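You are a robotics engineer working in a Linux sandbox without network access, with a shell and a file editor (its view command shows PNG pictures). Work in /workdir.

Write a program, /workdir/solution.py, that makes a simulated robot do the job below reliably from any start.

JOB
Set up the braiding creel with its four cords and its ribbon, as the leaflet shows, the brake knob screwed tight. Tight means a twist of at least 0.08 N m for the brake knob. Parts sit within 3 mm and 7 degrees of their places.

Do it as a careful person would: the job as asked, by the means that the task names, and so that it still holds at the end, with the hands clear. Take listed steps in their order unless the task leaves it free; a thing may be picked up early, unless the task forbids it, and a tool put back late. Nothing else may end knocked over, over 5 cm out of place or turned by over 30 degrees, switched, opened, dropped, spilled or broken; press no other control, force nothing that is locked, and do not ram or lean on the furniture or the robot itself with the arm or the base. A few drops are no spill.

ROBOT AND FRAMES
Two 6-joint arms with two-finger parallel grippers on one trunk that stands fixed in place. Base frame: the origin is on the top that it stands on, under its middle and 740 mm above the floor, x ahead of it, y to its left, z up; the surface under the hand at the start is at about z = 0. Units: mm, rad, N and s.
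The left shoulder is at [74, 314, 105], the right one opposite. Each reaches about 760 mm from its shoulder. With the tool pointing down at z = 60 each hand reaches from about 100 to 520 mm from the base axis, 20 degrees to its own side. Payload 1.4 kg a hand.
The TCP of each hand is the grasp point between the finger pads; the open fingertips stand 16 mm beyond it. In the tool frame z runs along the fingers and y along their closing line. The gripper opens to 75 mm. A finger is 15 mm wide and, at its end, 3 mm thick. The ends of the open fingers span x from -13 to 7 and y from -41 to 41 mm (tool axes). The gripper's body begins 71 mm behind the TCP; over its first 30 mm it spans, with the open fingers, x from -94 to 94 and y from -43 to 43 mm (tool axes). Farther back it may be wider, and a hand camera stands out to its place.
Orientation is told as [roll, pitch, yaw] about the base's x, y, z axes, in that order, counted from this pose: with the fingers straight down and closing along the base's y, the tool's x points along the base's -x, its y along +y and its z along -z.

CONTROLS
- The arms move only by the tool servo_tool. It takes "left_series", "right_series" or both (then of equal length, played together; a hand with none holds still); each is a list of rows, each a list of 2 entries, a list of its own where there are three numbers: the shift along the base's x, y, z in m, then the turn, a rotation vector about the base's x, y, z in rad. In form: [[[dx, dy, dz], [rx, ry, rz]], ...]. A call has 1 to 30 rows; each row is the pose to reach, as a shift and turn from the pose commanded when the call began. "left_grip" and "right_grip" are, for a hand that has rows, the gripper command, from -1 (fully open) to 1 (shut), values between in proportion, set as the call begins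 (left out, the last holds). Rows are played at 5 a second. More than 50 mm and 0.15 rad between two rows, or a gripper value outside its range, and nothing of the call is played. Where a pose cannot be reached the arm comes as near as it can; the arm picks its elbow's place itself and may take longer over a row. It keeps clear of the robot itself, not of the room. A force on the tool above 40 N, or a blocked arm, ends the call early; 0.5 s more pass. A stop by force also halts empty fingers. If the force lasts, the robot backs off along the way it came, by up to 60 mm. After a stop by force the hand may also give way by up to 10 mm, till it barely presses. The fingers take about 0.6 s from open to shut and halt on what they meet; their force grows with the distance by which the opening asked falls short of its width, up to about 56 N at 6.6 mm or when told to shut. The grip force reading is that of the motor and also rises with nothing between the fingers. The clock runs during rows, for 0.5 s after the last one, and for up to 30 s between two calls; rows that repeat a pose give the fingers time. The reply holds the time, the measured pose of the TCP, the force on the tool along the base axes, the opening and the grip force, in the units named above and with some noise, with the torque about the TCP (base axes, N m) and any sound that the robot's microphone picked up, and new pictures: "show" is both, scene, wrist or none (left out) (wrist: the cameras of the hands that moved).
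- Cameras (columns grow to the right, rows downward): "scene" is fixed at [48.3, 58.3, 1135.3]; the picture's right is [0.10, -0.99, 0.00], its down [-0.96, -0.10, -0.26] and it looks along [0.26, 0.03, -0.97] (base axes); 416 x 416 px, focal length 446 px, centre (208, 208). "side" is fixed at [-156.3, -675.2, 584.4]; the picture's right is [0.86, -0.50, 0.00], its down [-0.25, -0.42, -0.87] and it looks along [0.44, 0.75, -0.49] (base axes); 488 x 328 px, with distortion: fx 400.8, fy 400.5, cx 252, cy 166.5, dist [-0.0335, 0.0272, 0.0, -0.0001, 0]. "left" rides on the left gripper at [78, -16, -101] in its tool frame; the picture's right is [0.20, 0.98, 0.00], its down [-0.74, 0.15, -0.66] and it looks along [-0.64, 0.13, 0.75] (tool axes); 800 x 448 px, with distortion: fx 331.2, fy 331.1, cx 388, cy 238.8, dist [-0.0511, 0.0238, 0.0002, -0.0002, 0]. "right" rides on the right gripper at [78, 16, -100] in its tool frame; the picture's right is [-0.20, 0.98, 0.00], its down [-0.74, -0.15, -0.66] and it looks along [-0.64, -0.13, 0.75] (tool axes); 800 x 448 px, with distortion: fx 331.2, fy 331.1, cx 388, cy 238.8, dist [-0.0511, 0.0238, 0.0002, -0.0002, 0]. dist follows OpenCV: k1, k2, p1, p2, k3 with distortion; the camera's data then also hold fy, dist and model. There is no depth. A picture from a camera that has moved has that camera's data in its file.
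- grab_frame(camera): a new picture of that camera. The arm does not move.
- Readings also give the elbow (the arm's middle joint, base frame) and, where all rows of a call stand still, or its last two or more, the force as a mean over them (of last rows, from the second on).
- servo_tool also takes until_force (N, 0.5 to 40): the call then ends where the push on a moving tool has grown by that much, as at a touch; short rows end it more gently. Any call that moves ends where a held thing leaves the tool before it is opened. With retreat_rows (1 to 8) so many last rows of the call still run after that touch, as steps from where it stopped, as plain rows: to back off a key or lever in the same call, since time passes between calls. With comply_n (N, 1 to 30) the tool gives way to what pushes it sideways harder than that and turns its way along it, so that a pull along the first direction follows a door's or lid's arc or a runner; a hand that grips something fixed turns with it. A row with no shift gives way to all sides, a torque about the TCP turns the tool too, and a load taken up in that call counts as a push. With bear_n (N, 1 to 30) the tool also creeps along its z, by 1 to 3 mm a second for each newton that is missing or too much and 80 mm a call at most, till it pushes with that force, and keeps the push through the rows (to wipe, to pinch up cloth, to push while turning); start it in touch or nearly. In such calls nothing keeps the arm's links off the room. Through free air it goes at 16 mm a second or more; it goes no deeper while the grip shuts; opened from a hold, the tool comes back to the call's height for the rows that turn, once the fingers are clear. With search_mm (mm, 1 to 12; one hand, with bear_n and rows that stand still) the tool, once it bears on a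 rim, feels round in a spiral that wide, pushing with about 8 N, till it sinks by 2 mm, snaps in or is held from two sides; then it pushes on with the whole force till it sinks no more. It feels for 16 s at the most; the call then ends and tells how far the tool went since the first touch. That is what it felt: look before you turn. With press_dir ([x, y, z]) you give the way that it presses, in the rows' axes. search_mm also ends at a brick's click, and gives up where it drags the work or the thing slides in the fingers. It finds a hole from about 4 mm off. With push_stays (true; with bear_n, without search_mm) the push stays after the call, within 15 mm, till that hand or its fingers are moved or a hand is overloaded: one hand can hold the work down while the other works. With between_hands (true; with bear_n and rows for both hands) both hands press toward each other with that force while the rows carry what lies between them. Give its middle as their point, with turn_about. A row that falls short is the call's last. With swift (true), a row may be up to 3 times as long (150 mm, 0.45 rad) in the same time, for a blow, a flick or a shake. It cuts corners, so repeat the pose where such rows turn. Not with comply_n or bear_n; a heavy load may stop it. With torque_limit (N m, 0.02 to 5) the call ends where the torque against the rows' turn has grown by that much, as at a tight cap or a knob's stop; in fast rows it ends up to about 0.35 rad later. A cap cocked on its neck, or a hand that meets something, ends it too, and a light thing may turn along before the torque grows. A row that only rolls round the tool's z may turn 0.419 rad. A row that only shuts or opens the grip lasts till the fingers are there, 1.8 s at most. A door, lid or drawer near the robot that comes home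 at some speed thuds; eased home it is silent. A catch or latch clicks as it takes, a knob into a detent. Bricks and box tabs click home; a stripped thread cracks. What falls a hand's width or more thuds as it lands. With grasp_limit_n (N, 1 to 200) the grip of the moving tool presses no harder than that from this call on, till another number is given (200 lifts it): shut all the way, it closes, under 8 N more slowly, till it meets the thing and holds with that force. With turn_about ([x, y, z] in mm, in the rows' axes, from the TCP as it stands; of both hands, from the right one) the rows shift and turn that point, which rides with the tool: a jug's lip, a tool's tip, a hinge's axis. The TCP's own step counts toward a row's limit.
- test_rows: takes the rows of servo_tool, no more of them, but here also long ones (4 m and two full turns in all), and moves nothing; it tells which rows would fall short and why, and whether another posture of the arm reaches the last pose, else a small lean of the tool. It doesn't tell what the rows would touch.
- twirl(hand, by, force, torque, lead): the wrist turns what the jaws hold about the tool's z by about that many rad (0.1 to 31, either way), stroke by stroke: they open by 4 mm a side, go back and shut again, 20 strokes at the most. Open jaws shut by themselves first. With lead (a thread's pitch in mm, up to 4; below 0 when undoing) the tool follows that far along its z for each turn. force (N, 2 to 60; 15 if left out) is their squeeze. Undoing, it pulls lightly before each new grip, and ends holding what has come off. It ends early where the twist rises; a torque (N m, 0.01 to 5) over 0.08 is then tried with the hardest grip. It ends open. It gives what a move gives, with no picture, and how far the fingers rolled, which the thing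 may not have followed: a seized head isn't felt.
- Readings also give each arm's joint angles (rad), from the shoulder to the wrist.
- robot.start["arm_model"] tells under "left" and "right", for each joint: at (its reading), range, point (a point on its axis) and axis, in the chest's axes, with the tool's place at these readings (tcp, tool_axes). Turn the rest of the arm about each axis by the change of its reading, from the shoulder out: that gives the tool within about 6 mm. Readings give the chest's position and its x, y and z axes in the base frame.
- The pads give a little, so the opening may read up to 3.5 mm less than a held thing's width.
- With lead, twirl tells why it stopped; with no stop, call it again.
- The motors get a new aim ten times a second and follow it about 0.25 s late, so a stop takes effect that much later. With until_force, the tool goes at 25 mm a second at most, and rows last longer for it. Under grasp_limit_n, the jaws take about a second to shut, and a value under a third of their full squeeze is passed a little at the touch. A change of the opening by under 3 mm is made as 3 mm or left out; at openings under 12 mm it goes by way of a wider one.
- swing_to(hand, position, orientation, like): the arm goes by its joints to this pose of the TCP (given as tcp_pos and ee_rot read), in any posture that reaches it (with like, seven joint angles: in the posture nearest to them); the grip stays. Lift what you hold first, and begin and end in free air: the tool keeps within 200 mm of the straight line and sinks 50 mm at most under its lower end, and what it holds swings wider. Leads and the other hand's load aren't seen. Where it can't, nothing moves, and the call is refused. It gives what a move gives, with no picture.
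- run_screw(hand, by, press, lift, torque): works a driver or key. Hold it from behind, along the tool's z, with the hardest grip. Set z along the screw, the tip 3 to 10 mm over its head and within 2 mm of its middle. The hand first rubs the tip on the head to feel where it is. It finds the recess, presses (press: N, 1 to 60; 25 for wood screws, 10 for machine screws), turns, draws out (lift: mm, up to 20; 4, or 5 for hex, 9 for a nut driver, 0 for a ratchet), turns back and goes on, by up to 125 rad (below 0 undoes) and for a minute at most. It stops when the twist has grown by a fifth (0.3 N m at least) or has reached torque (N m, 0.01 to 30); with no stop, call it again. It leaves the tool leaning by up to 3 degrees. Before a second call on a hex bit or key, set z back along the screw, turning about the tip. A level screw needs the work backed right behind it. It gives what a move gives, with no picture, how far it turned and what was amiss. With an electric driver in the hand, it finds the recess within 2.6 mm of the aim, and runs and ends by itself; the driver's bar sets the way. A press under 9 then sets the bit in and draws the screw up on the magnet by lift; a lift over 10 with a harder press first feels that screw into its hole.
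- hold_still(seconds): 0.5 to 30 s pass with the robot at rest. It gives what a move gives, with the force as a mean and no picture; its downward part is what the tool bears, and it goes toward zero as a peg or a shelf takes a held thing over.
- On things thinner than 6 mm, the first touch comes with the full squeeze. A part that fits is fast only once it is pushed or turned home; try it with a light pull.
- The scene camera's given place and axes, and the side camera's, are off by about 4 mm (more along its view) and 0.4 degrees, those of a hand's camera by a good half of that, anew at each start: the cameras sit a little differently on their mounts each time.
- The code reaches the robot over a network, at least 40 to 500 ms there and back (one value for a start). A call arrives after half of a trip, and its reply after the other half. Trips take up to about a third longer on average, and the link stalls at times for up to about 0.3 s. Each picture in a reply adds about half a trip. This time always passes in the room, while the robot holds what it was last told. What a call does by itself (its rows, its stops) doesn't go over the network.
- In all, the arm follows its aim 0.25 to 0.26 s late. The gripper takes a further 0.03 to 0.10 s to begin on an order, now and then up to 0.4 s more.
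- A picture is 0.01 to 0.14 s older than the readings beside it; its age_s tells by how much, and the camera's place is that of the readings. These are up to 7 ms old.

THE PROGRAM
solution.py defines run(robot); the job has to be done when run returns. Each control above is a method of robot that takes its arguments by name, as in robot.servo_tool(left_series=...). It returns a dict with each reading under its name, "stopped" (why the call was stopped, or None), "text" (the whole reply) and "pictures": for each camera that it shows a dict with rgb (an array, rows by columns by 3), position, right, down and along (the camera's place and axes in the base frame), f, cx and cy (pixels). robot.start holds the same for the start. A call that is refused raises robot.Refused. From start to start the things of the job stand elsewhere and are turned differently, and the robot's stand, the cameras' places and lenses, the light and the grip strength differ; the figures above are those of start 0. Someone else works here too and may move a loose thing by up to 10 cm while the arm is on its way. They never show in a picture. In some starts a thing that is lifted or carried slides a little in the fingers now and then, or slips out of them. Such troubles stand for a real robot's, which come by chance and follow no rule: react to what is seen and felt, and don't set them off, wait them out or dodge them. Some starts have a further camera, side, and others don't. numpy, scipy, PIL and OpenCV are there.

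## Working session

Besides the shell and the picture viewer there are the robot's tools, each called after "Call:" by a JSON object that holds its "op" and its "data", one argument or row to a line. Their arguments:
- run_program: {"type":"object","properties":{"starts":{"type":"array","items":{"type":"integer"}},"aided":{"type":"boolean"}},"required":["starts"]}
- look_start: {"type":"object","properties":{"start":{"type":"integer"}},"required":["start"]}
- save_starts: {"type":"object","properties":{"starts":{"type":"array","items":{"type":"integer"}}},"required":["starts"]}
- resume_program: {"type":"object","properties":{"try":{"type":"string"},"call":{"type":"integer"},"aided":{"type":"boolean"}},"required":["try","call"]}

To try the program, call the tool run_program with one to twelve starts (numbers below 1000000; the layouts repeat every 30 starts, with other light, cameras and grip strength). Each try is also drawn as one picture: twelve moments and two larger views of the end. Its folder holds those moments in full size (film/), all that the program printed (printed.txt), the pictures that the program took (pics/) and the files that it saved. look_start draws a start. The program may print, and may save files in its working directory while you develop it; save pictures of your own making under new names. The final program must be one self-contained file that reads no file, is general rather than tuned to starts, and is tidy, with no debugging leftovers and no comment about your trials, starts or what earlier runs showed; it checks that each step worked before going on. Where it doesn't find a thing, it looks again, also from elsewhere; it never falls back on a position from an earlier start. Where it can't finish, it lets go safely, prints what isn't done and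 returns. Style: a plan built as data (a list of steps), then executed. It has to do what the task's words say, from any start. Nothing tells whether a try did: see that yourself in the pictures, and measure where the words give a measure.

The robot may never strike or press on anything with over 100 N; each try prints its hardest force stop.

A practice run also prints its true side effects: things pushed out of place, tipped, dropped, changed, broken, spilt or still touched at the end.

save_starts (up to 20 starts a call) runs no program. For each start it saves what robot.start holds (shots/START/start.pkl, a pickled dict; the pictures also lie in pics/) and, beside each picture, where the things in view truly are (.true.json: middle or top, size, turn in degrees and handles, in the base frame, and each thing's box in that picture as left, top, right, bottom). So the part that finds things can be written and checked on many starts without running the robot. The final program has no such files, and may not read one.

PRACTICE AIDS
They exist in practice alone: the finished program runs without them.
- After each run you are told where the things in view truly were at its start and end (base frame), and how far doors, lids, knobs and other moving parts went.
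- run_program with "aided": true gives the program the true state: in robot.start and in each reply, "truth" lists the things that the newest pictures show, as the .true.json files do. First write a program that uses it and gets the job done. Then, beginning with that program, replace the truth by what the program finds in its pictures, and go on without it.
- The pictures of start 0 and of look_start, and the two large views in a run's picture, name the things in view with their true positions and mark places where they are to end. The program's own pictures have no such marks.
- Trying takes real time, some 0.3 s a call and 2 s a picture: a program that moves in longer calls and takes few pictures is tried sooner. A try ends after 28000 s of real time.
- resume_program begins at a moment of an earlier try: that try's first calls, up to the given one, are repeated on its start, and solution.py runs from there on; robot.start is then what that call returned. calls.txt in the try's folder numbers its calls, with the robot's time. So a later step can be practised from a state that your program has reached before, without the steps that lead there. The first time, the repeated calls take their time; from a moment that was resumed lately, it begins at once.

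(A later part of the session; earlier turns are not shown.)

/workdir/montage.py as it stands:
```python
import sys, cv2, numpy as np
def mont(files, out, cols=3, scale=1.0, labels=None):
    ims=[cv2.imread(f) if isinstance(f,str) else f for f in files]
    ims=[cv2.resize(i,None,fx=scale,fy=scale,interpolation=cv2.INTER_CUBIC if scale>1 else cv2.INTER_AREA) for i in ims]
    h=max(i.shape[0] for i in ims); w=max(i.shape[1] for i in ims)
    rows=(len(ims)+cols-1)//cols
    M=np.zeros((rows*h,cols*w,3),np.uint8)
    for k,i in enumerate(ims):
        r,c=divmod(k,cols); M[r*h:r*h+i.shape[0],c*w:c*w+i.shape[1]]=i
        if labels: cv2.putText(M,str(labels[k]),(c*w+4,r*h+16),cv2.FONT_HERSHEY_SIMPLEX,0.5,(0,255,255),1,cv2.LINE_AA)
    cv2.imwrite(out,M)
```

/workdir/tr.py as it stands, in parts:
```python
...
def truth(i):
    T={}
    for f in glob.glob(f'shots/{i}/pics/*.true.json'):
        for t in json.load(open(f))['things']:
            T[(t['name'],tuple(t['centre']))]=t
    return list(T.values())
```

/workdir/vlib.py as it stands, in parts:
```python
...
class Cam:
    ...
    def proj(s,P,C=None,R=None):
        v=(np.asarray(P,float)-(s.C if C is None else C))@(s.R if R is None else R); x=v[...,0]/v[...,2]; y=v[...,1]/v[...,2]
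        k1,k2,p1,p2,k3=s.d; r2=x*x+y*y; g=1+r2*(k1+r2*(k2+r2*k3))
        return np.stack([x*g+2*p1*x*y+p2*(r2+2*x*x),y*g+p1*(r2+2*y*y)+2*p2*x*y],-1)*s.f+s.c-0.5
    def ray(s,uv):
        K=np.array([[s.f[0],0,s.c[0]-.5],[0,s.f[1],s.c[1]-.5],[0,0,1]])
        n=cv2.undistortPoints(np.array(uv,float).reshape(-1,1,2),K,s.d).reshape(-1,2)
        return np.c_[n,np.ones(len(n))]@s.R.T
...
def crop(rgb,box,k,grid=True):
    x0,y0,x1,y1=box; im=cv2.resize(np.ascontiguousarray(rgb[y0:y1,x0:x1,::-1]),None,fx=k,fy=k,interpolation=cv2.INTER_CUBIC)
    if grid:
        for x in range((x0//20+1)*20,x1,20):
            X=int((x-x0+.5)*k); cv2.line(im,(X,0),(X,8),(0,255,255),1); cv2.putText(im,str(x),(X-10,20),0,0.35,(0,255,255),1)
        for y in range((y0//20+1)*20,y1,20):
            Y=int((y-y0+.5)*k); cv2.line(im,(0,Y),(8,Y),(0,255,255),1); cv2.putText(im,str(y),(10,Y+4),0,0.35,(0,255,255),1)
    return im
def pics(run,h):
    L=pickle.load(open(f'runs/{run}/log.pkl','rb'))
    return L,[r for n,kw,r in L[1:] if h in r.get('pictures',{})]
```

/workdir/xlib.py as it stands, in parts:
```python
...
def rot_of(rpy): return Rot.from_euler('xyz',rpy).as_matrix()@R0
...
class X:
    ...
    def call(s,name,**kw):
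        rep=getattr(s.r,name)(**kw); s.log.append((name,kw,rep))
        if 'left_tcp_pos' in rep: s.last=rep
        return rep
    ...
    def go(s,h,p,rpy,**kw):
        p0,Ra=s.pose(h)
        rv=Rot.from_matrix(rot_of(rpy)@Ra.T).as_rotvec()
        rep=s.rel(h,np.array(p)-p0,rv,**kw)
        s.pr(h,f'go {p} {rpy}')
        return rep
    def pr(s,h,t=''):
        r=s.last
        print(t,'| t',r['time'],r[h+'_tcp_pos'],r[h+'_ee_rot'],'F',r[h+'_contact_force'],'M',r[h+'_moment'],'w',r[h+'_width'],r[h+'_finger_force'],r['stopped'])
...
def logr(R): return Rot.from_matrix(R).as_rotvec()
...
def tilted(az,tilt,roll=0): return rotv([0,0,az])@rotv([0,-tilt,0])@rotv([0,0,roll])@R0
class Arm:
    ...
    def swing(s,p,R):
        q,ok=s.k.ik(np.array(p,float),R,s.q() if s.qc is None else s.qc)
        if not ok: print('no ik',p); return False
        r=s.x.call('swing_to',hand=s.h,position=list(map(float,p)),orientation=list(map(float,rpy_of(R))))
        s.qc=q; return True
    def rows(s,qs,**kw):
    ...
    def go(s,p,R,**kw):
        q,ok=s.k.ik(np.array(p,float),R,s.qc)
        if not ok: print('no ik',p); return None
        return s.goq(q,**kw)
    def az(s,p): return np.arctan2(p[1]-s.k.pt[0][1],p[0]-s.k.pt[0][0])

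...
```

Call:
{"op": "run_program", "data": {
  "starts": [0,12,11],
  "aided": true
}}

```text
start 0: the program ran to its end; ended at 97 s after 34 calls; force stops 0; side effects: none; picture: runs/007_start0/film.png
truly, at the start (base frame, mm): creel base middle [390.0, 160.0, 61.0], turned 0.0 degrees; creel spindle middle [448.0, 512.0, 51.0], turned -178.0 degrees; cord bobbin middle [518.0, 498.0, 34.0], turned 35.0 degrees; creel spindle middle [513.0, 261.0, 51.0], turned 5.0 degrees; cord bobbin middle [319.0, 451.0, 34.0], turned 63.0 degrees; creel spindle middle [531.0, 390.0, 51.0], turned 6.0 degrees; cord bobbin middle [252.0, 353.0, 34.0], turned -113.0 degrees; creel spindle middle [500.0, 300.0, 52.0], turned -90.0 degrees; cord bobbin middle [352.0, 329.0, 34.0], turned -115.0 degrees; ribbon bobbin middle [377.0, -237.0, 18.0], turned 137.0 degrees; brake disc middle [343.0, -316.0, 15.0], turned -96.0 degrees; guide comb middle [460.0, -175.0, 36.0], turned -90.0 degrees; brake knob middle [526.0, -189.0, 20.0], turned 92.0 degrees; napkin middle [325.0, 663.0, 19.0], its own corners [[330.0, 776.0, 1.0], [367.0, 684.0, 1.0], [285.0, 569.0, 1.0], [240.0, 722.0, 1.0]], 33% lying open; blue work board middle [390.0, 100.0, 13.0], turned -90.0 degrees
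truly, at the end (base frame, mm): creel base middle [390.0, 160.0, 61.0], turned 0.0 degrees; creel spindle middle [448.0, 512.0, 51.0], turned -178.0 degrees; cord bobbin middle [518.0, 498.0, 34.0], turned 35.0 degrees; creel spindle middle [513.0, 261.0, 51.0], turned 5.0 degrees; cord bobbin middle [319.0, 451.0, 34.0], turned 63.0 degrees; creel spindle middle [531.0, 390.0, 51.0], turned 6.0 degrees; cord bobbin middle [252.0, 353.0, 34.0], turned -113.0 degrees; creel spindle middle [500.0, 300.0, 52.0], turned -90.0 degrees; cord bobbin middle [352.0, 329.0, 34.0], turned -115.0 degrees; ribbon bobbin middle [377.0, -237.0, 18.0], turned 137.0 degrees; brake disc middle [343.0, -316.0, 15.0], turned -96.0 degrees; guide comb middle [460.0, -175.0, 36.0], turned -90.0 degrees; brake knob middle [526.0, -189.0, 20.0], turned 92.0 degrees; blue work board middle [390.0, 100.0, 13.0], turned -90.0 degrees; leaflet middle [674.0, 98.0, 133.0], turned -90.0 degrees; napkin middle [325.0, 663.0, 19.0], its own corners [[330.0, 776.0, 1.0], [367.0, 684.0, 1.0], [285.0, 569.0, 1.0], [240.0, 722.0, 1.0]], 33% lying open
no ik [390. 100. 130.]

start 12: the program ran to its end; ended at 107 s after 35 calls; force stops 0; side effects: none; picture: runs/007_start12/film.png
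truly, at the start (base frame, mm): creel base middle [340.0, 160.0, 61.0], turned 0.0 degrees; creel spindle middle [496.0, 407.0, 51.0], turned -20.0 degrees; cord bobbin middle [417.0, 502.0, 34.0], turned -98.0 degrees; creel spindle middle [313.0, 64.0, 51.0], turned 83.0 degrees; cord bobbin middle [243.0, 463.0, 34.0], turned -55.0 degrees; creel spindle middle [478.0, 520.0, 51.0], turned 20.0 degrees; cord bobbin middle [321.0, 418.0, 34.0], turned 8.0 degrees; creel spindle middle [483.0, 295.0, 51.0], turned -27.0 degrees; cord bobbin middle [265.0, 302.0, 34.0], turned -93.0 degrees; ribbon bobbin middle [344.0, -177.0, 18.0], turned -126.0 degrees; brake disc middle [242.0, -256.0, 15.0], turned -71.0 degrees; guide comb middle [410.0, -175.0, 36.0], turned -90.0 degrees; brake knob middle [322.0, -252.0, 20.0], turned -89.0 degrees; napkin middle [275.0, 663.0, 19.0], its own corners [[280.0, 776.0, 1.0], [317.0, 684.0, 1.0], [235.0, 569.0, 1.0], [190.0, 722.0, 1.0]], 33% lying open; blue work board middle [340.0, 100.0, 13.0], turned -90.0 degrees
truly, at the end (base frame, mm): creel base middle [340.0, 160.0, 61.0], turned 0.0 degrees; creel spindle middle [496.0, 407.0, 51.0], turned -20.0 degrees; cord bobbin middle [417.0, 502.0, 34.0], turned -98.0 degrees; creel spindle middle [313.0, 64.0, 51.0], turned 83.0 degrees; cord bobbin middle [243.0, 463.0, 34.0], turned -55.0 degrees; creel spindle middle [478.0, 520.0, 51.0], turned 20.0 degrees; cord bobbin middle [321.0, 418.0, 34.0], turned 8.0 degrees; creel spindle middle [483.0, 295.0, 51.0], turned -27.0 degrees; cord bobbin middle [265.0, 302.0, 34.0], turned -93.0 degrees; ribbon bobbin middle [344.0, -177.0, 18.0], turned -126.0 degrees; brake disc middle [242.0, -256.0, 15.0], turned -71.0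 degrees; guide comb middle [410.0, -175.0, 36.0], turned -90.0 degrees; brake knob middle [322.0, -252.0, 20.0], turned -89.0 degrees; blue work board middle [340.0, 100.0, 13.0], turned -90.0 degrees; leaflet middle [617.0, 106.0, 133.0], turned -91.0 degrees; napkin middle [275.0, 663.0, 19.0], its own corners [[280.0, 776.0, 1.0], [317.0, 684.0, 1.0], [235.0, 569.0, 1.0], [190.0, 722.0, 1.0]], 33% lying open

start 11: the program ran to its end; ended at 105 s after 35 calls; force stops 0; side effects: none; picture: runs/007_start11/film.png
truly, at the start (base frame, mm): creel base middle [390.0, 110.0, 61.0], turned 0.0 degrees; creel spindle middle [430.0, 310.0, 52.0], turned -90.0 degrees; cord bobbin middle [483.0, 439.0, 34.0], turned -26.0 degrees; creel spindle middle [533.0, 232.0, 51.0], turned 106.0 degrees; cord bobbin middle [275.0, 390.0, 34.0], turned -65.0 degrees; creel spindle middle [537.0, 331.0, 51.0], turned -154.0 degrees; cord bobbin middle [258.0, 230.0, 34.0], turned 117.0 degrees; creel spindle middle [499.0, -68.0, 51.0], turned 41.0 degrees; cord bobbin middle [352.0, 245.0, 34.0], turned -163.0 degrees; ribbon bobbin middle [362.0, -356.0, 18.0], turned 119.0 degrees; brake disc middle [471.0, -384.0, 15.0], turned -126.0 degrees; guide comb middle [460.0, -225.0, 36.0], turned -90.0 degrees; brake knob middle [421.0, -263.0, 20.0], turned 101.0 degrees; blue work board middle [390.0, 50.0, 13.0], turned -90.0 degrees; napkin middle [325.0, 613.0, 19.0], its own corners [[330.0, 726.0, 1.0], [367.0, 634.0, 1.0], [285.0, 519.0, 1.0], [240.0, 672.0, 1.0]], 33% lying open; leaflet middle [674.0, -57.0, 133.0], turned -91.0 degrees
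truly, at the end (base frame, mm): creel base middle [390.0, 110.0, 61.0], turned 0.0 degrees; creel spindle middle [430.0, 310.0, 52.0], turned -90.0 degrees; cord bobbin middle [483.0, 439.0, 34.0], turned -26.0 degrees; creel spindle middle [533.0, 232.0, 51.0], turned 106.0 degrees; cord bobbin middle [275.0, 390.0, 34.0], turned -65.0 degrees; creel spindle middle [537.0, 331.0, 51.0], turned -154.0 degrees; cord bobbin middle [258.0, 230.0, 34.0], turned 117.0 degrees; creel spindle middle [499.0, -68.0, 51.0], turned 41.0 degrees; cord bobbin middle [352.0, 245.0, 34.0], turned -163.0 degrees; ribbon bobbin middle [362.0, -356.0, 18.0], turned 119.0 degrees; brake disc middle [471.0, -384.0, 15.0], turned -126.0 degrees; guide comb middle [460.0, -225.0, 36.0], turned -90.0 degrees; brake knob middle [421.0, -263.0, 20.0], turned 101.0 degrees; leaflet middle [674.0, -57.0, 133.0], turned -91.0 degrees; napkin middle [325.0, 613.0, 19.0], its own corners [[330.0, 726.0, 1.0], [367.0, 634.0, 1.0], [285.0, 519.0, 1.0], [240.0, 672.0, 1.0]], 33% lying open; blue work board middle [390.0, 50.0, 13.0], turned -90.0 degrees
```

```bash
cd /workdir; cat > t1.py <<'E'
from vlib import *; from tr import truth
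from montage import mont
outs=[]
for z in (25,):
    acc=[]
    for i in range(30):
        st=pickle.load(open(f'shots/{i}/start.pkl','rb')); c=Cam(st['pictures']['scene'])
        b=[t for t in truth(i) if t['name']=='creel base'][0]
        if b['yaw']!=0: continue
        X,Y=np.meshgrid(np.arange(-180,180,.5),np.arange(-380,460,.5),indexing='ij')
        uv=c.proj(np.stack([X+b['centre'][0],Y+b['centre'][1],0*X+z],-1)).astype(np.float32)
        acc.append(cv2.remap(c.rgb,uv[...,0],uv[...,1],cv2.INTER_CUBIC).astype(np.float32))
    ref=np.median(acc,0)
    out=[]
    for a in acc:
        w=np.eye(2,3,dtype=np.float32)
        try: _,w=cv2.findTransformECC(ref[...,0]-ref[...,2],a[...,0]-a[...,2],w,cv2.MOTION_AFFINE)
        except Exception as e: continue
        out.append(cv2.warpAffine(a,w,a.shape[1::-1],flags=cv2.WARP_INVERSE_MAP|cv2.INTER_LINEAR))
    m=np.median(out,0).astype(np.uint8)[...,::-1].copy()
    for x in range(-160,180,20): cv2.putText(m,str(x),(0,(x+180)*2+3),0,.35,(0,0,255)); cv2.line(m,(30,(x+180)*2),(40,(x+180)*2),(0,0,255))
    for y in range(-360,460,40): cv2.putText(m,str(y),((y+380)*2-10,10),0,.35,(0,0,255)); cv2.line(m,((y+380)*2,12),((y+380)*2,22),(0,0,255))
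    cv2.imwrite('v/a.png',m)
L,P=pics('007_start12','left')
r=P[11]['pictures']['left']['rgb']; r2=P[18]['pictures']['left']['rgb']; r3=P[5]['pictures']['left']['rgb']
mont([crop(r,(220,0,560,300),2.5),crop(r2,(220,0,560,300),2.5)],'v/b.png',2)
E
python3 t1.py
```

```text
(no output)
```

View /workdir/v/a.png

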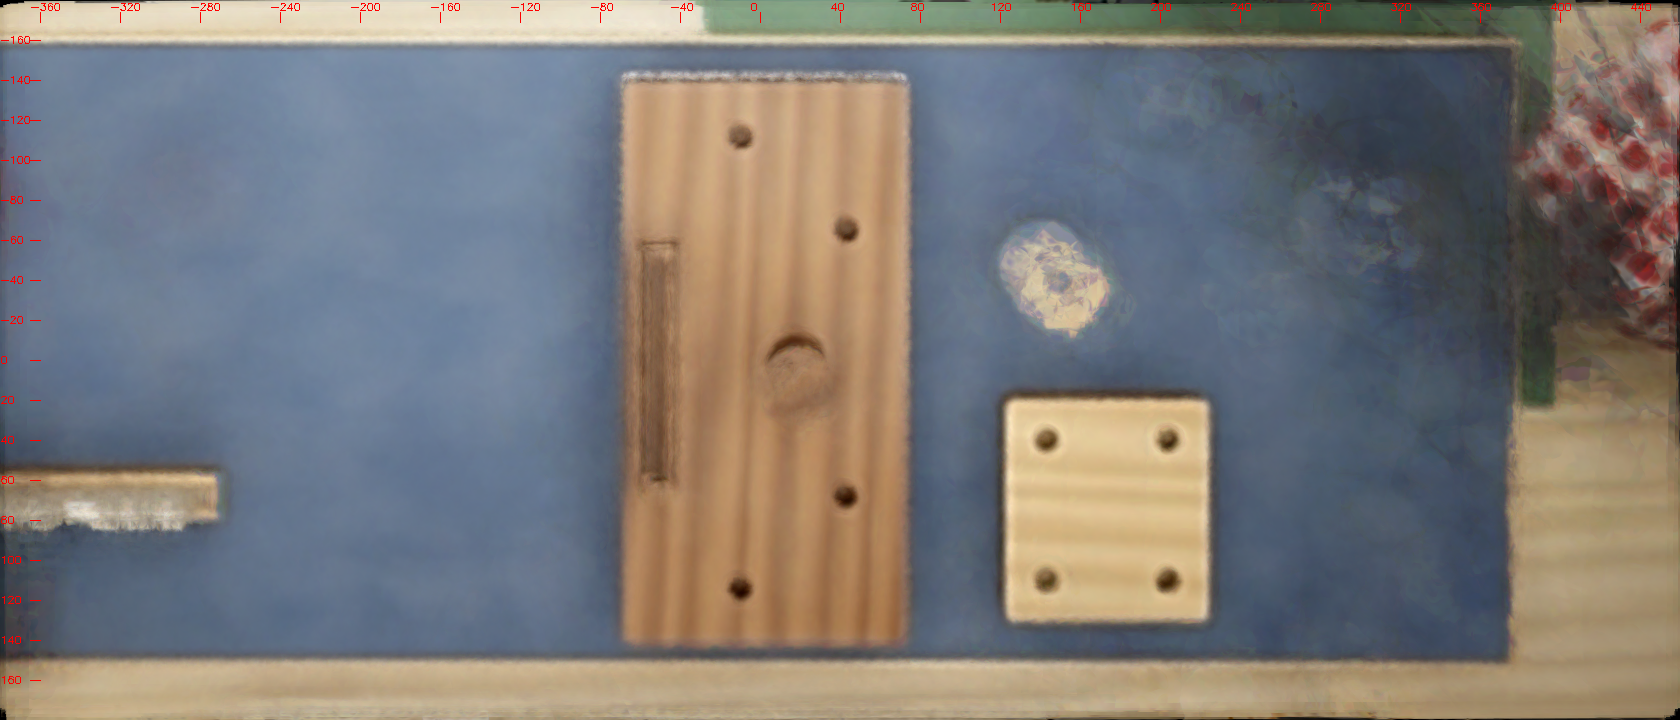

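View /workdir/v/b.png

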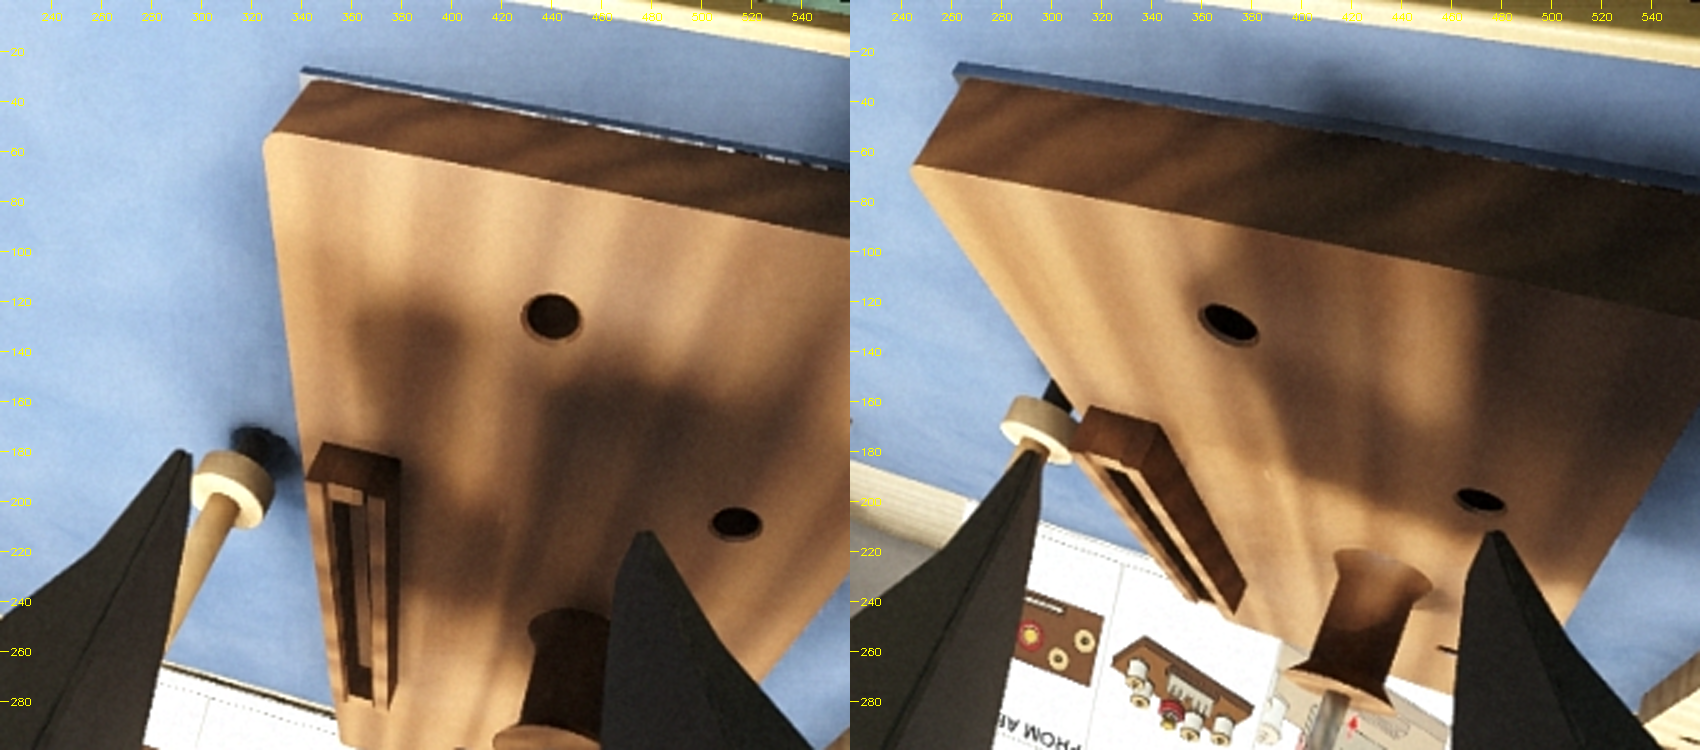

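```bash
cd /workdir; cat > t2.py <<'E'
from vlib import *
from montage import mont
ims=[]
for h in ('left','right'):
    A=np.array([pickle.load(open(f'shots/{i}/start.pkl','rb'))['pictures'][h]['rgb'] for i in (1,2,4,5,6,7,8)])
    m=(255*(np.median(A,0)/255)**0.5).astype(np.uint8)
    ims.append(crop(m,(90,160,720,448),2.2))
mont(ims,'v/a.png',1)
for i in range(0,30,4):
    st=pickle.load(open(f'shots/{i}/start.pkl','rb'))
    for h in ('left','right'):
        c=Cam(st['pictures'][h]); R=rot_of(st[h+'_ee_rot'])
        print(i,h,(R.T@(c.C-st[h+'_tcp_pos'])).round(1),logr(R.T@c.R).round(3),c.f,c.c,c.d[:2],c.rgb.shape,st['pictures']['scene']['rgb'].shape)
E
python3 t2.py
```

```text
0 left [  78.2  -16.9 -101.6] [-0.6   -0.489  1.304] [331.2 331.1] [388.  238.8] [-0.0511  0.0238] (448, 800, 3) (416, 416, 3)
0 right [  77.5   16.2 -101.4] [-0.517 -0.634  1.691] [331.2 331.1] [388.  238.8] [-0.0511  0.0238] (448, 800, 3) (416, 416, 3)
4 left [  79.   -16.9 -100.5] [-0.6   -0.489  1.303] [331.2 331.1] [388.  238.8] [-0.0511  0.0238] (448, 800, 3) (416, 416, 3)
4 right [  77.7   16.9 -101.3] [-0.513 -0.634  1.69 ] [331.2 331.1] [388.  238.8] [-0.0511  0.0238] (448, 800, 3) (416, 416, 3)
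8 left [  78.7  -16.6 -101.1] [-0.603 -0.489  1.302] [331.2 331.1] [388.  238.8] [-0.0511  0.0238] (448, 800, 3) (416, 416, 3)
8 right [  77.8   15.9 -101.2] [-0.518 -0.632  1.689] [331.2 331.1] [388.  238.8] [-0.0511  0.0238] (448, 800, 3) (416, 416, 3)
12 left [  78.7  -17.  -101.7] [-0.599 -0.489  1.306] [331.2 331.1] [388.  238.8] [-0.0511  0.0238] (448, 800, 3) (416, 416, 3)
12 right [  77.3   15.6 -101.5] [-0.513 -0.633  1.69 ] [331.2 331.1] [388.  238.8] [-0.0511  0.0238] (448, 800, 3) (416, 416, 3)
16 left [  78.4  -16.1 -101.1] [-0.601 -0.487  1.305] [331.2 331.1] [388.  238.8] [-0.0511  0.0238] (448, 800, 3) (416, 416, 3)
16 right [  78.    15.8 -101.1] [-0.517 -0.633  1.691] [331.2 331.1] [388.  238.8] [-0.0511  0.0238] (448, 800, 3) (416, 416, 3)
20 left [  78.8  -16.3 -101. ] [-0.6   -0.488  1.304] [331.2 331.1] [388.  238.8] [-0.0511  0.0238] (448, 800, 3) (416, 416, 3)
20 right [  78.3   15.6 -101.2] [-0.515 -0.632  1.692] [331.2 331.1] [388.  238.8] [-0.0511  0.0238] (448, 800, 3) (416, 416, 3)
24 left [  78.7  -15.6 -101.3] [-0.6   -0.489  1.302] [331.2 331.1] [388.  238.8] [-0.0511  0.0238] (448, 800, 3) (416, 416, 3)
24 right [  78.4   16.  -101.3] [-0.516 -0.634  1.689] [331.2 331.1] [388.  238.8] [-0.0511  0.0238] (448, 800, 3) (416, 416, 3)
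28 left [  77.6  -16.4 -101.4] [-0.599 -0.489  1.304] [331.2 331.1] [388.  238.8] [-0.0511  0.0238] (448, 800, 3) (416, 416, 3)
28 right [  78.3   16.9 -101.3] [-0.514 -0.633  1.69 ] [331.2 331.1] [388.  238.8] [-0.0511  0.0238] (448, 800, 3) (416, 416, 3)
```

View /workdir/v/a.png

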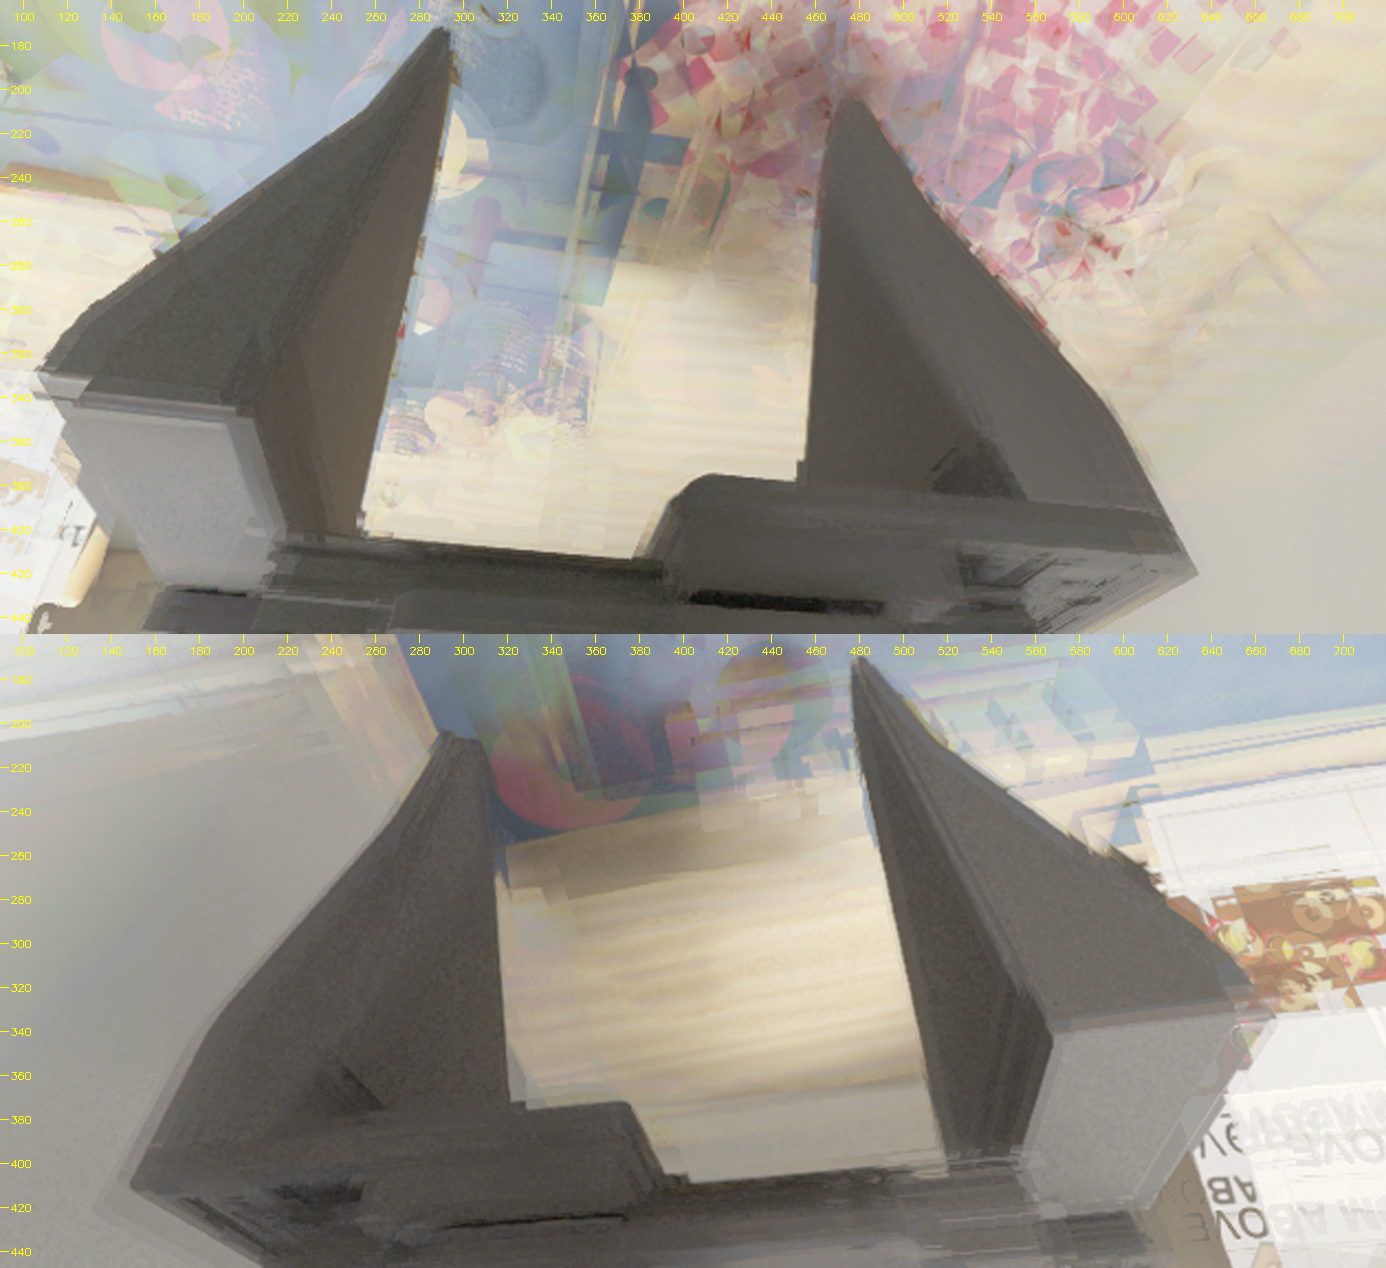

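```bash
mkdir -p /workdir/src; cd /workdir; cat > src/a_head.py <<'E'
"""Sets up the braiding creel as its leaflet shows.

The arms' readings are a few degrees off, so every fine move is guided by the hand's camera:
edge models of the creel, of the parts and of the fingers are fitted to its pictures.
Lengths are in mm, angles in rad, poses are 4 x 4 matrices in the base frame.
"""
import cv2
import numpy as np
from scipy import ndimage
from scipy.spatial import ConvexHull
from scipy.spatial.transform import Rotation

X, Y, Z = np.eye(3)
TOOL_DOWN = np.diag([-1.0, 1.0, -1.0])


class Trouble(Exception):
    """A step did not work out."""


# ---------------------------------------------------------------- poses

def unit(v):
    return v / np.maximum(np.linalg.norm(v, axis=-1, keepdims=True), 1e-9)


def turn(rotvec):
    return cv2.Rodrigues(np.asarray(rotvec, float))[0]


def turn_of(R):
    return Rotation.from_matrix(R).as_rotvec()


def turn_onto(a, b):
    """The shortest turn that takes the direction a to b."""
    return turn(unit(np.cross(a, b)) * np.arccos(np.clip(a @ b, -1, 1)))


def pose(p=(0, 0, 0), R=np.eye(3)):
    T = np.eye(4)
    T[:3, :3], T[:3, 3] = R, p
    return T


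def inverse(T):
    return pose(-T[:3, 3] @ T[:3, :3], T[:3, :3].T)


def apply(T, points):
    return np.asarray(points) @ T[:3, :3].T + T[:3, 3]


def nudged(T, twist):
    """T shifted by twist[:3] and turned about its own origin by twist[3:]."""
    return pose(T[:3, 3] + twist[:3], turn(twist[3:]) @ T[:3, :3])


def gap(T, T0):
    """The twist that nudges T0 to T."""
    return np.r_[T[:3, 3] - T0[:3, 3], turn_of(T[:3, :3] @ T0[:3, :3].T)]


def raised(T, height):
    return pose(height * Z) @ T


E
cat > t3.py <<'E'
from vlib import *
st=pickle.load(open('shots/0/start.pkl','rb'))
c=Cam(st['pictures']['left']); R=rot_of(st['left_ee_rot'])
c.C=np.array([78.3,-16.3,-101.2]); c.R=R.T@c.R
def ony(uv,y):
    r=c.ray(uv); return (c.C+r*((y-c.C[1])/r[:,1])[:,None]).round(1)
print('L inner',ony([(293,174),(294,200),(280,280),(255,402),(218,400),(203,345),(250,260)],-37.5))
print('R inner',ony([(476,206),(482,207),(464,228),(461,290),(456,378),(545,365),(500,295),(478,235)],37.5))
print(c.proj([[0,0,0],[0,-37.5,16],[0,37.5,16],[7,37.5,0],[-13,37.5,0]]))
E
python3 t3.py; cat xlib.py > solution.py; cat >> solution.py <<'E'
def main(x):
    a=Arm(x,'left'); b=Arm(x,'right')
    p=[380,300,200]
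    a.swing(p,tilted(a.az(p),0.4))
    p=[330,330,250]; a.go(p,tilted(a.az(p),1.3))
    for g in (-1,-0.5,0,0.5,1): a.rows([a.qc]*5,grip=g,show='wrist'); x.pr('left',g)
    p=[380,0,200]; a.go(p,tilted(a.az(p),0.4),grip=-1)
    p=[380,-300,200]
    b.swing(p,tilted(b.az(p),0.4))
    p=[340,-260,130]
    b.go(p,tilted(1.4,1.0),show='both')
    p=[400,60,160]; a.go(p,tilted(0,0.0),show='both')
    p=[350,60,150]; a.go(p,tilted(0,0.0),show='both'); x.call('grab_frame',camera='right')
    p=[350,-170,110]; b.go(p,tilted(1.4,1.0),show='both')
    p=[350,60,150]; a.go(p,tilted(-1.5,0.0),show='both'); x.call('grab_frame',camera='right')
    p=[350,60,150]; a.go(p,tilted(0.8,0.0),show='both'); x.call('grab_frame',camera='right')
E
```

```text
L inner [[ 11.9 -37.5   3.9]
 [ -2.  -37.5   7.1]
 [-23.5 -37.5 -16.3]
 [-45.1 -37.5 -53.6]
 [ -0.1 -37.5 -71.3]
 [ 21.3 -37.5 -70.5]
 [ 16.5 -37.5 -44.8]]
R inner [[  5.3  37.5  14.4]
 [  8.8  37.5   8.8]
 [ -8.6  37.5  16.2]
 [-24.1  37.5  -7.8]
 [-44.   37.5 -37.9]
 [ 11.   37.5 -60.9]
 [  2.   37.5 -31.5]
 [  0.2  37.5   1.1]]
[[387.82988694 222.30988714]
 [298.77029138 183.80560972]
 [470.87237041 213.4387641 ]
 [485.0623901  223.91421255]
 [466.93670935 259.45964276]]
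```

Call:
{"op": "run_program", "data": {
  "starts": [0]
}}

```text
start 0: the program ran to its end; ended at 29 s after 15 calls; force stops 0; side effects: none; picture: runs/008_start0/film.png
truly, at the start (base frame, mm): creel base middle [390.0, 160.0, 61.0], turned 0.0 degrees; creel spindle middle [448.0, 512.0, 51.0], turned -178.0 degrees; cord bobbin middle [518.0, 498.0, 34.0], turned 35.0 degrees; creel spindle middle [513.0, 261.0, 51.0], turned 5.0 degrees; cord bobbin middle [319.0, 451.0, 34.0], turned 63.0 degrees; creel spindle middle [531.0, 390.0, 51.0], turned 6.0 degrees; cord bobbin middle [252.0, 353.0, 34.0], turned -113.0 degrees; creel spindle middle [500.0, 300.0, 52.0], turned -90.0 degrees; cord bobbin middle [352.0, 329.0, 34.0], turned -115.0 degrees; ribbon bobbin middle [377.0, -237.0, 18.0], turned 137.0 degrees; brake disc middle [343.0, -316.0, 15.0], turned -96.0 degrees; guide comb middle [460.0, -175.0, 36.0], turned -90.0 degrees; brake knob middle [526.0, -189.0, 20.0], turned 92.0 degrees; napkin middle [325.0, 663.0, 19.0], its own corners [[330.0, 776.0, 1.0], [367.0, 684.0, 1.0], [285.0, 569.0, 1.0], [240.0, 722.0, 1.0]], 33% lying open; blue work board middle [390.0, 100.0, 13.0], turned -90.0 degrees
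truly, at the end (base frame, mm): creel base middle [390.0, 160.0, 61.0], turned 0.0 degrees; creel spindle middle [448.0, 512.0, 51.0], turned -178.0 degrees; cord bobbin middle [518.0, 498.0, 34.0], turned 35.0 degrees; creel spindle middle [513.0, 261.0, 51.0], turned 5.0 degrees; cord bobbin middle [319.0, 451.0, 34.0], turned 63.0 degrees; creel spindle middle [531.0, 390.0, 51.0], turned 6.0 degrees; cord bobbin middle [252.0, 353.0, 34.0], turned -113.0 degrees; creel spindle middle [500.0, 300.0, 52.0], turned -90.0 degrees; cord bobbin middle [352.0, 329.0, 34.0], turned -115.0 degrees; ribbon bobbin middle [377.0, -237.0, 18.0], turned 137.0 degrees; brake disc middle [343.0, -316.0, 15.0], turned -96.0 degrees; guide comb middle [460.0, -175.0, 36.0], turned -90.0 degrees; brake knob middle [526.0, -189.0, 20.0], turned 92.0 degrees; blue work board middle [390.0, 100.0, 13.0], turned -90.0 degrees; leaflet middle [674.0, 98.0, 133.0], turned -90.0 degrees
-1 | t 5.5 [328.1, 327.4, 252.4] [0.012, -1.293, 0.085] F [0.1, 0.4, 1.2] M [0.0, 0.03, -0.05] w 75.0 0.0 None
-0.5 | t 7.3 [328.3, 328.1, 251.9] [0.021, -1.293, 0.084] F [-0.6, 0.1, 0.4] M [-0.01, 0.0, -0.03] w 56.0 0.1 None
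0 | t 9.2 [328.1, 329.7, 252.0] [0.019, -1.293, 0.089] F [0.6, -1.5, 1.2] M [0.01, 0.04, 0.0] w 38.0 0.0 None
0.5 | t 11.1 [328.1, 329.9, 251.7] [0.017, -1.293, 0.091] F [-0.1, -0.1, 2.0] M [-0.01, 0.03, 0.03] w 19.0 0.1 None
1 | t 12.9 [328.2, 330.2, 251.2] [0.017, -1.293, 0.092] F [-0.8, -0.3, 1.3] M [0.01, 0.02, -0.02] w 0.0 43.3 None
no ik [400, 60, 160]
no ik [350, 60, 150]
no ik [350, 60, 150]
```

```bash
cd /workdir; cat > t2.py <<'E'
from vlib import *
from montage import mont
L=pickle.load(open('runs/008_start0/log.pkl','rb'))
g=lambda a:(255*(a/255)**0.6).astype(np.uint8)
ims=[]
for i,(n,kw,r) in enumerate(L): print(i,n,list(r.get('pictures',{})))
for i in (3,5,7): ims.append(crop(g(L[i][2]['pictures']['left']['rgb']),(100,160,660,448),1.5))
ims.append(g(L[-1][2]['pictures']['right']['rgb'])[...,::-1])
ims.append(g(L[-3][2]['pictures']['right']['rgb'])[...,::-1])
mont(ims,'v/a.png',2)
E
python3 t2.py
```

```text
0 start ['scene', 'right', 'left', 'side']
1 swing_to []
2 servo_tool []
3 servo_tool ['left']
4 servo_tool ['left']
5 servo_tool ['left']
6 servo_tool ['left']
7 servo_tool ['left']
8 servo_tool []
9 swing_to []
10 servo_tool ['scene', 'right']
11 grab_frame ['right']
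12 servo_tool ['scene', 'right']
13 grab_frame ['right']
14 servo_tool ['scene', 'left']
15 grab_frame ['right']
```

View /workdir/v/a.png

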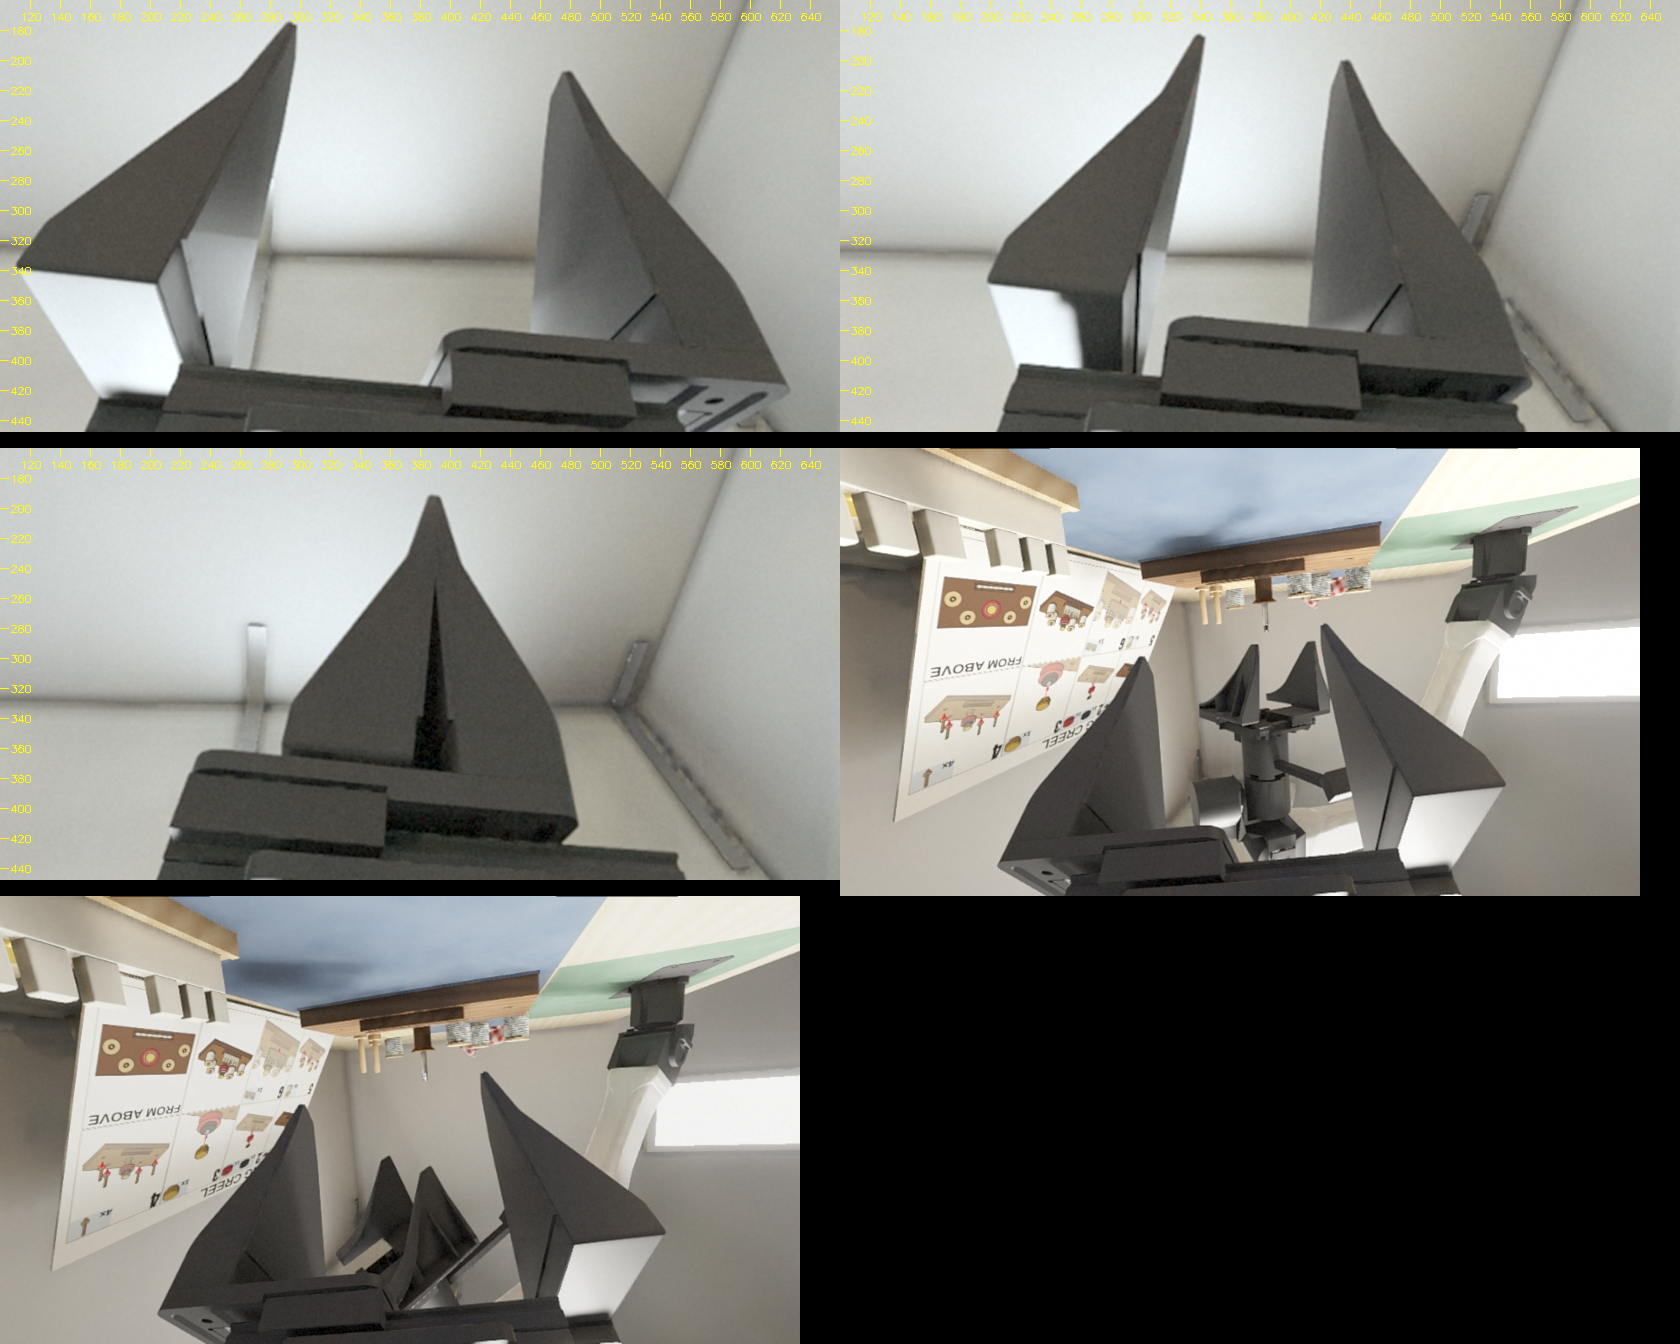

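```bash
cd /workdir; cat > t3.py <<'E'
from vlib import *
from montage import mont
from scipy.optimize import least_squares as ls
st=pickle.load(open('shots/0/start.pkl','rb'))
c=Cam(st['pictures']['left']); R=rot_of(st['left_ee_rot'])
c.C=np.array([78.3,-16.3,-101.2]); c.R=R.T@c.R
def tri(s,*obs):
    r=ls(lambda p:np.concatenate([c.proj([p[0],s*(p[1]+w/2),p[2]])-uv for w,uv in zip((75,38,0),obs)]),[0,0,0]); print(s,obs[0],r.x.round(1),np.abs(r.fun).max().round(1))
tri(1,(477,207),(434,201),(389,192));tri(1,(466,230),(427,224));tri(1,(454,383),(415,371));tri(1,(553,390),(484,382),(404,374));tri(1,(505,250),(460,245),(408,238));tri(1,(586,341),(532,340),(471,335));tri(1,(626,417),(560,415),(485,408))
tri(-1,(296,177),(342,184),(389,192));tri(-1,(260,214),(313,224),(370,235));tri(-1,(132,307),(211,318),(294,333));tri(-1,(111,335),(199,346));tri(-1,(205,349),(286,355));tri(-1,(222,400),(287,403));tri(-1,(294,202),(338,210)); tri(1,(395,383),(322,372),(232,363)); tri(1,(538,356),(474,349));tri(-1,(222,318),(298,328))
L=pickle.load(open('runs/008_start0/log.pkl','rb'))
g=lambda a:(255*(a/255)**0.6).astype(np.uint8)
p=L[15][2]['pictures']['right']; cc=Cam(p); r=L[14][2]
im=crop(g(p['rgb']),(330,180,560,420),4,False)
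pp,RR=np.array(r['left_tcp_pos']),rot_of(r['left_ee_rot'])
def line(a,b,col):
    u=(cc.proj(np.array([a,b])@RR.T+pp)-[330,180]+.5)*4; cv2.line(im,tuple(u[0].astype(int)),tuple(u[1].astype(int)),col,1)
for y in (-37.5,37.5): line([0,y,16],[0,y,-71],(0,0,255))
line([-44,0,-71],[-44,0,-200],(0,255,0)); line([78,-16,-101],[0,0,0],(255,0,0))
for z in (-71,-101):
  for x in (-94,94): line([x,-43,z],[x,43,z],(0,255,255))
  for y in (-43,43): line([-94,y,z],[94,y,z],(0,255,255))
s=cv2.imread('shots/9/pics/000_side.png')[...,::-1]; s2=cv2.imread('shots/14/pics/000_side.png')[...,::-1]
mont([im,np.vstack([crop(g(s),(250,80,450,230),3.2,False),crop(g(s2),(288,30,488,230),3.2,False)])],'v/a.png',2)
E
python3 t3.py
```

```text
1 (477, 207) [ 6.7 -0.9 11. ] 0.8
1 (466, 230) [-8.8  0.8 15. ] 0.2
1 (454, 383) [-57.1   4.9 -31.6] 4.2
1 (553, 390) [  8.5   2.  -65.5] 1.4
1 (505, 250) [  3.8   6.9 -11.2] 1.9
1 (586, 341) [  2.2  24.2 -47.5] 4.1
1 (626, 417) [  5.8  21.7 -70.3] 1.7
-1 (296, 177) [ 5.2  0.7 13.1] 0.7
-1 (260, 214) [  4.5   7.4 -13.4] 2.0
-1 (132, 307) [  5.7  24.7 -55.4] 3.7
-1 (111, 335) [  5.1  25.3 -62.1] 0.5
-1 (205, 349) [  2.4   6.3 -60.9] 1.6
-1 (222, 400) [-26.2   6.1 -60.8] 1.6
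-1 (294, 202) [-7.1  1.  12.4] 0.4
1 (395, 383) [  3.6 -36.  -64.7] 3.4
1 (538, 356) [  6.3   2.7 -55.6] 0.1
-1 (222, 318) [  4.1   4.9 -53.8] 0.3
```

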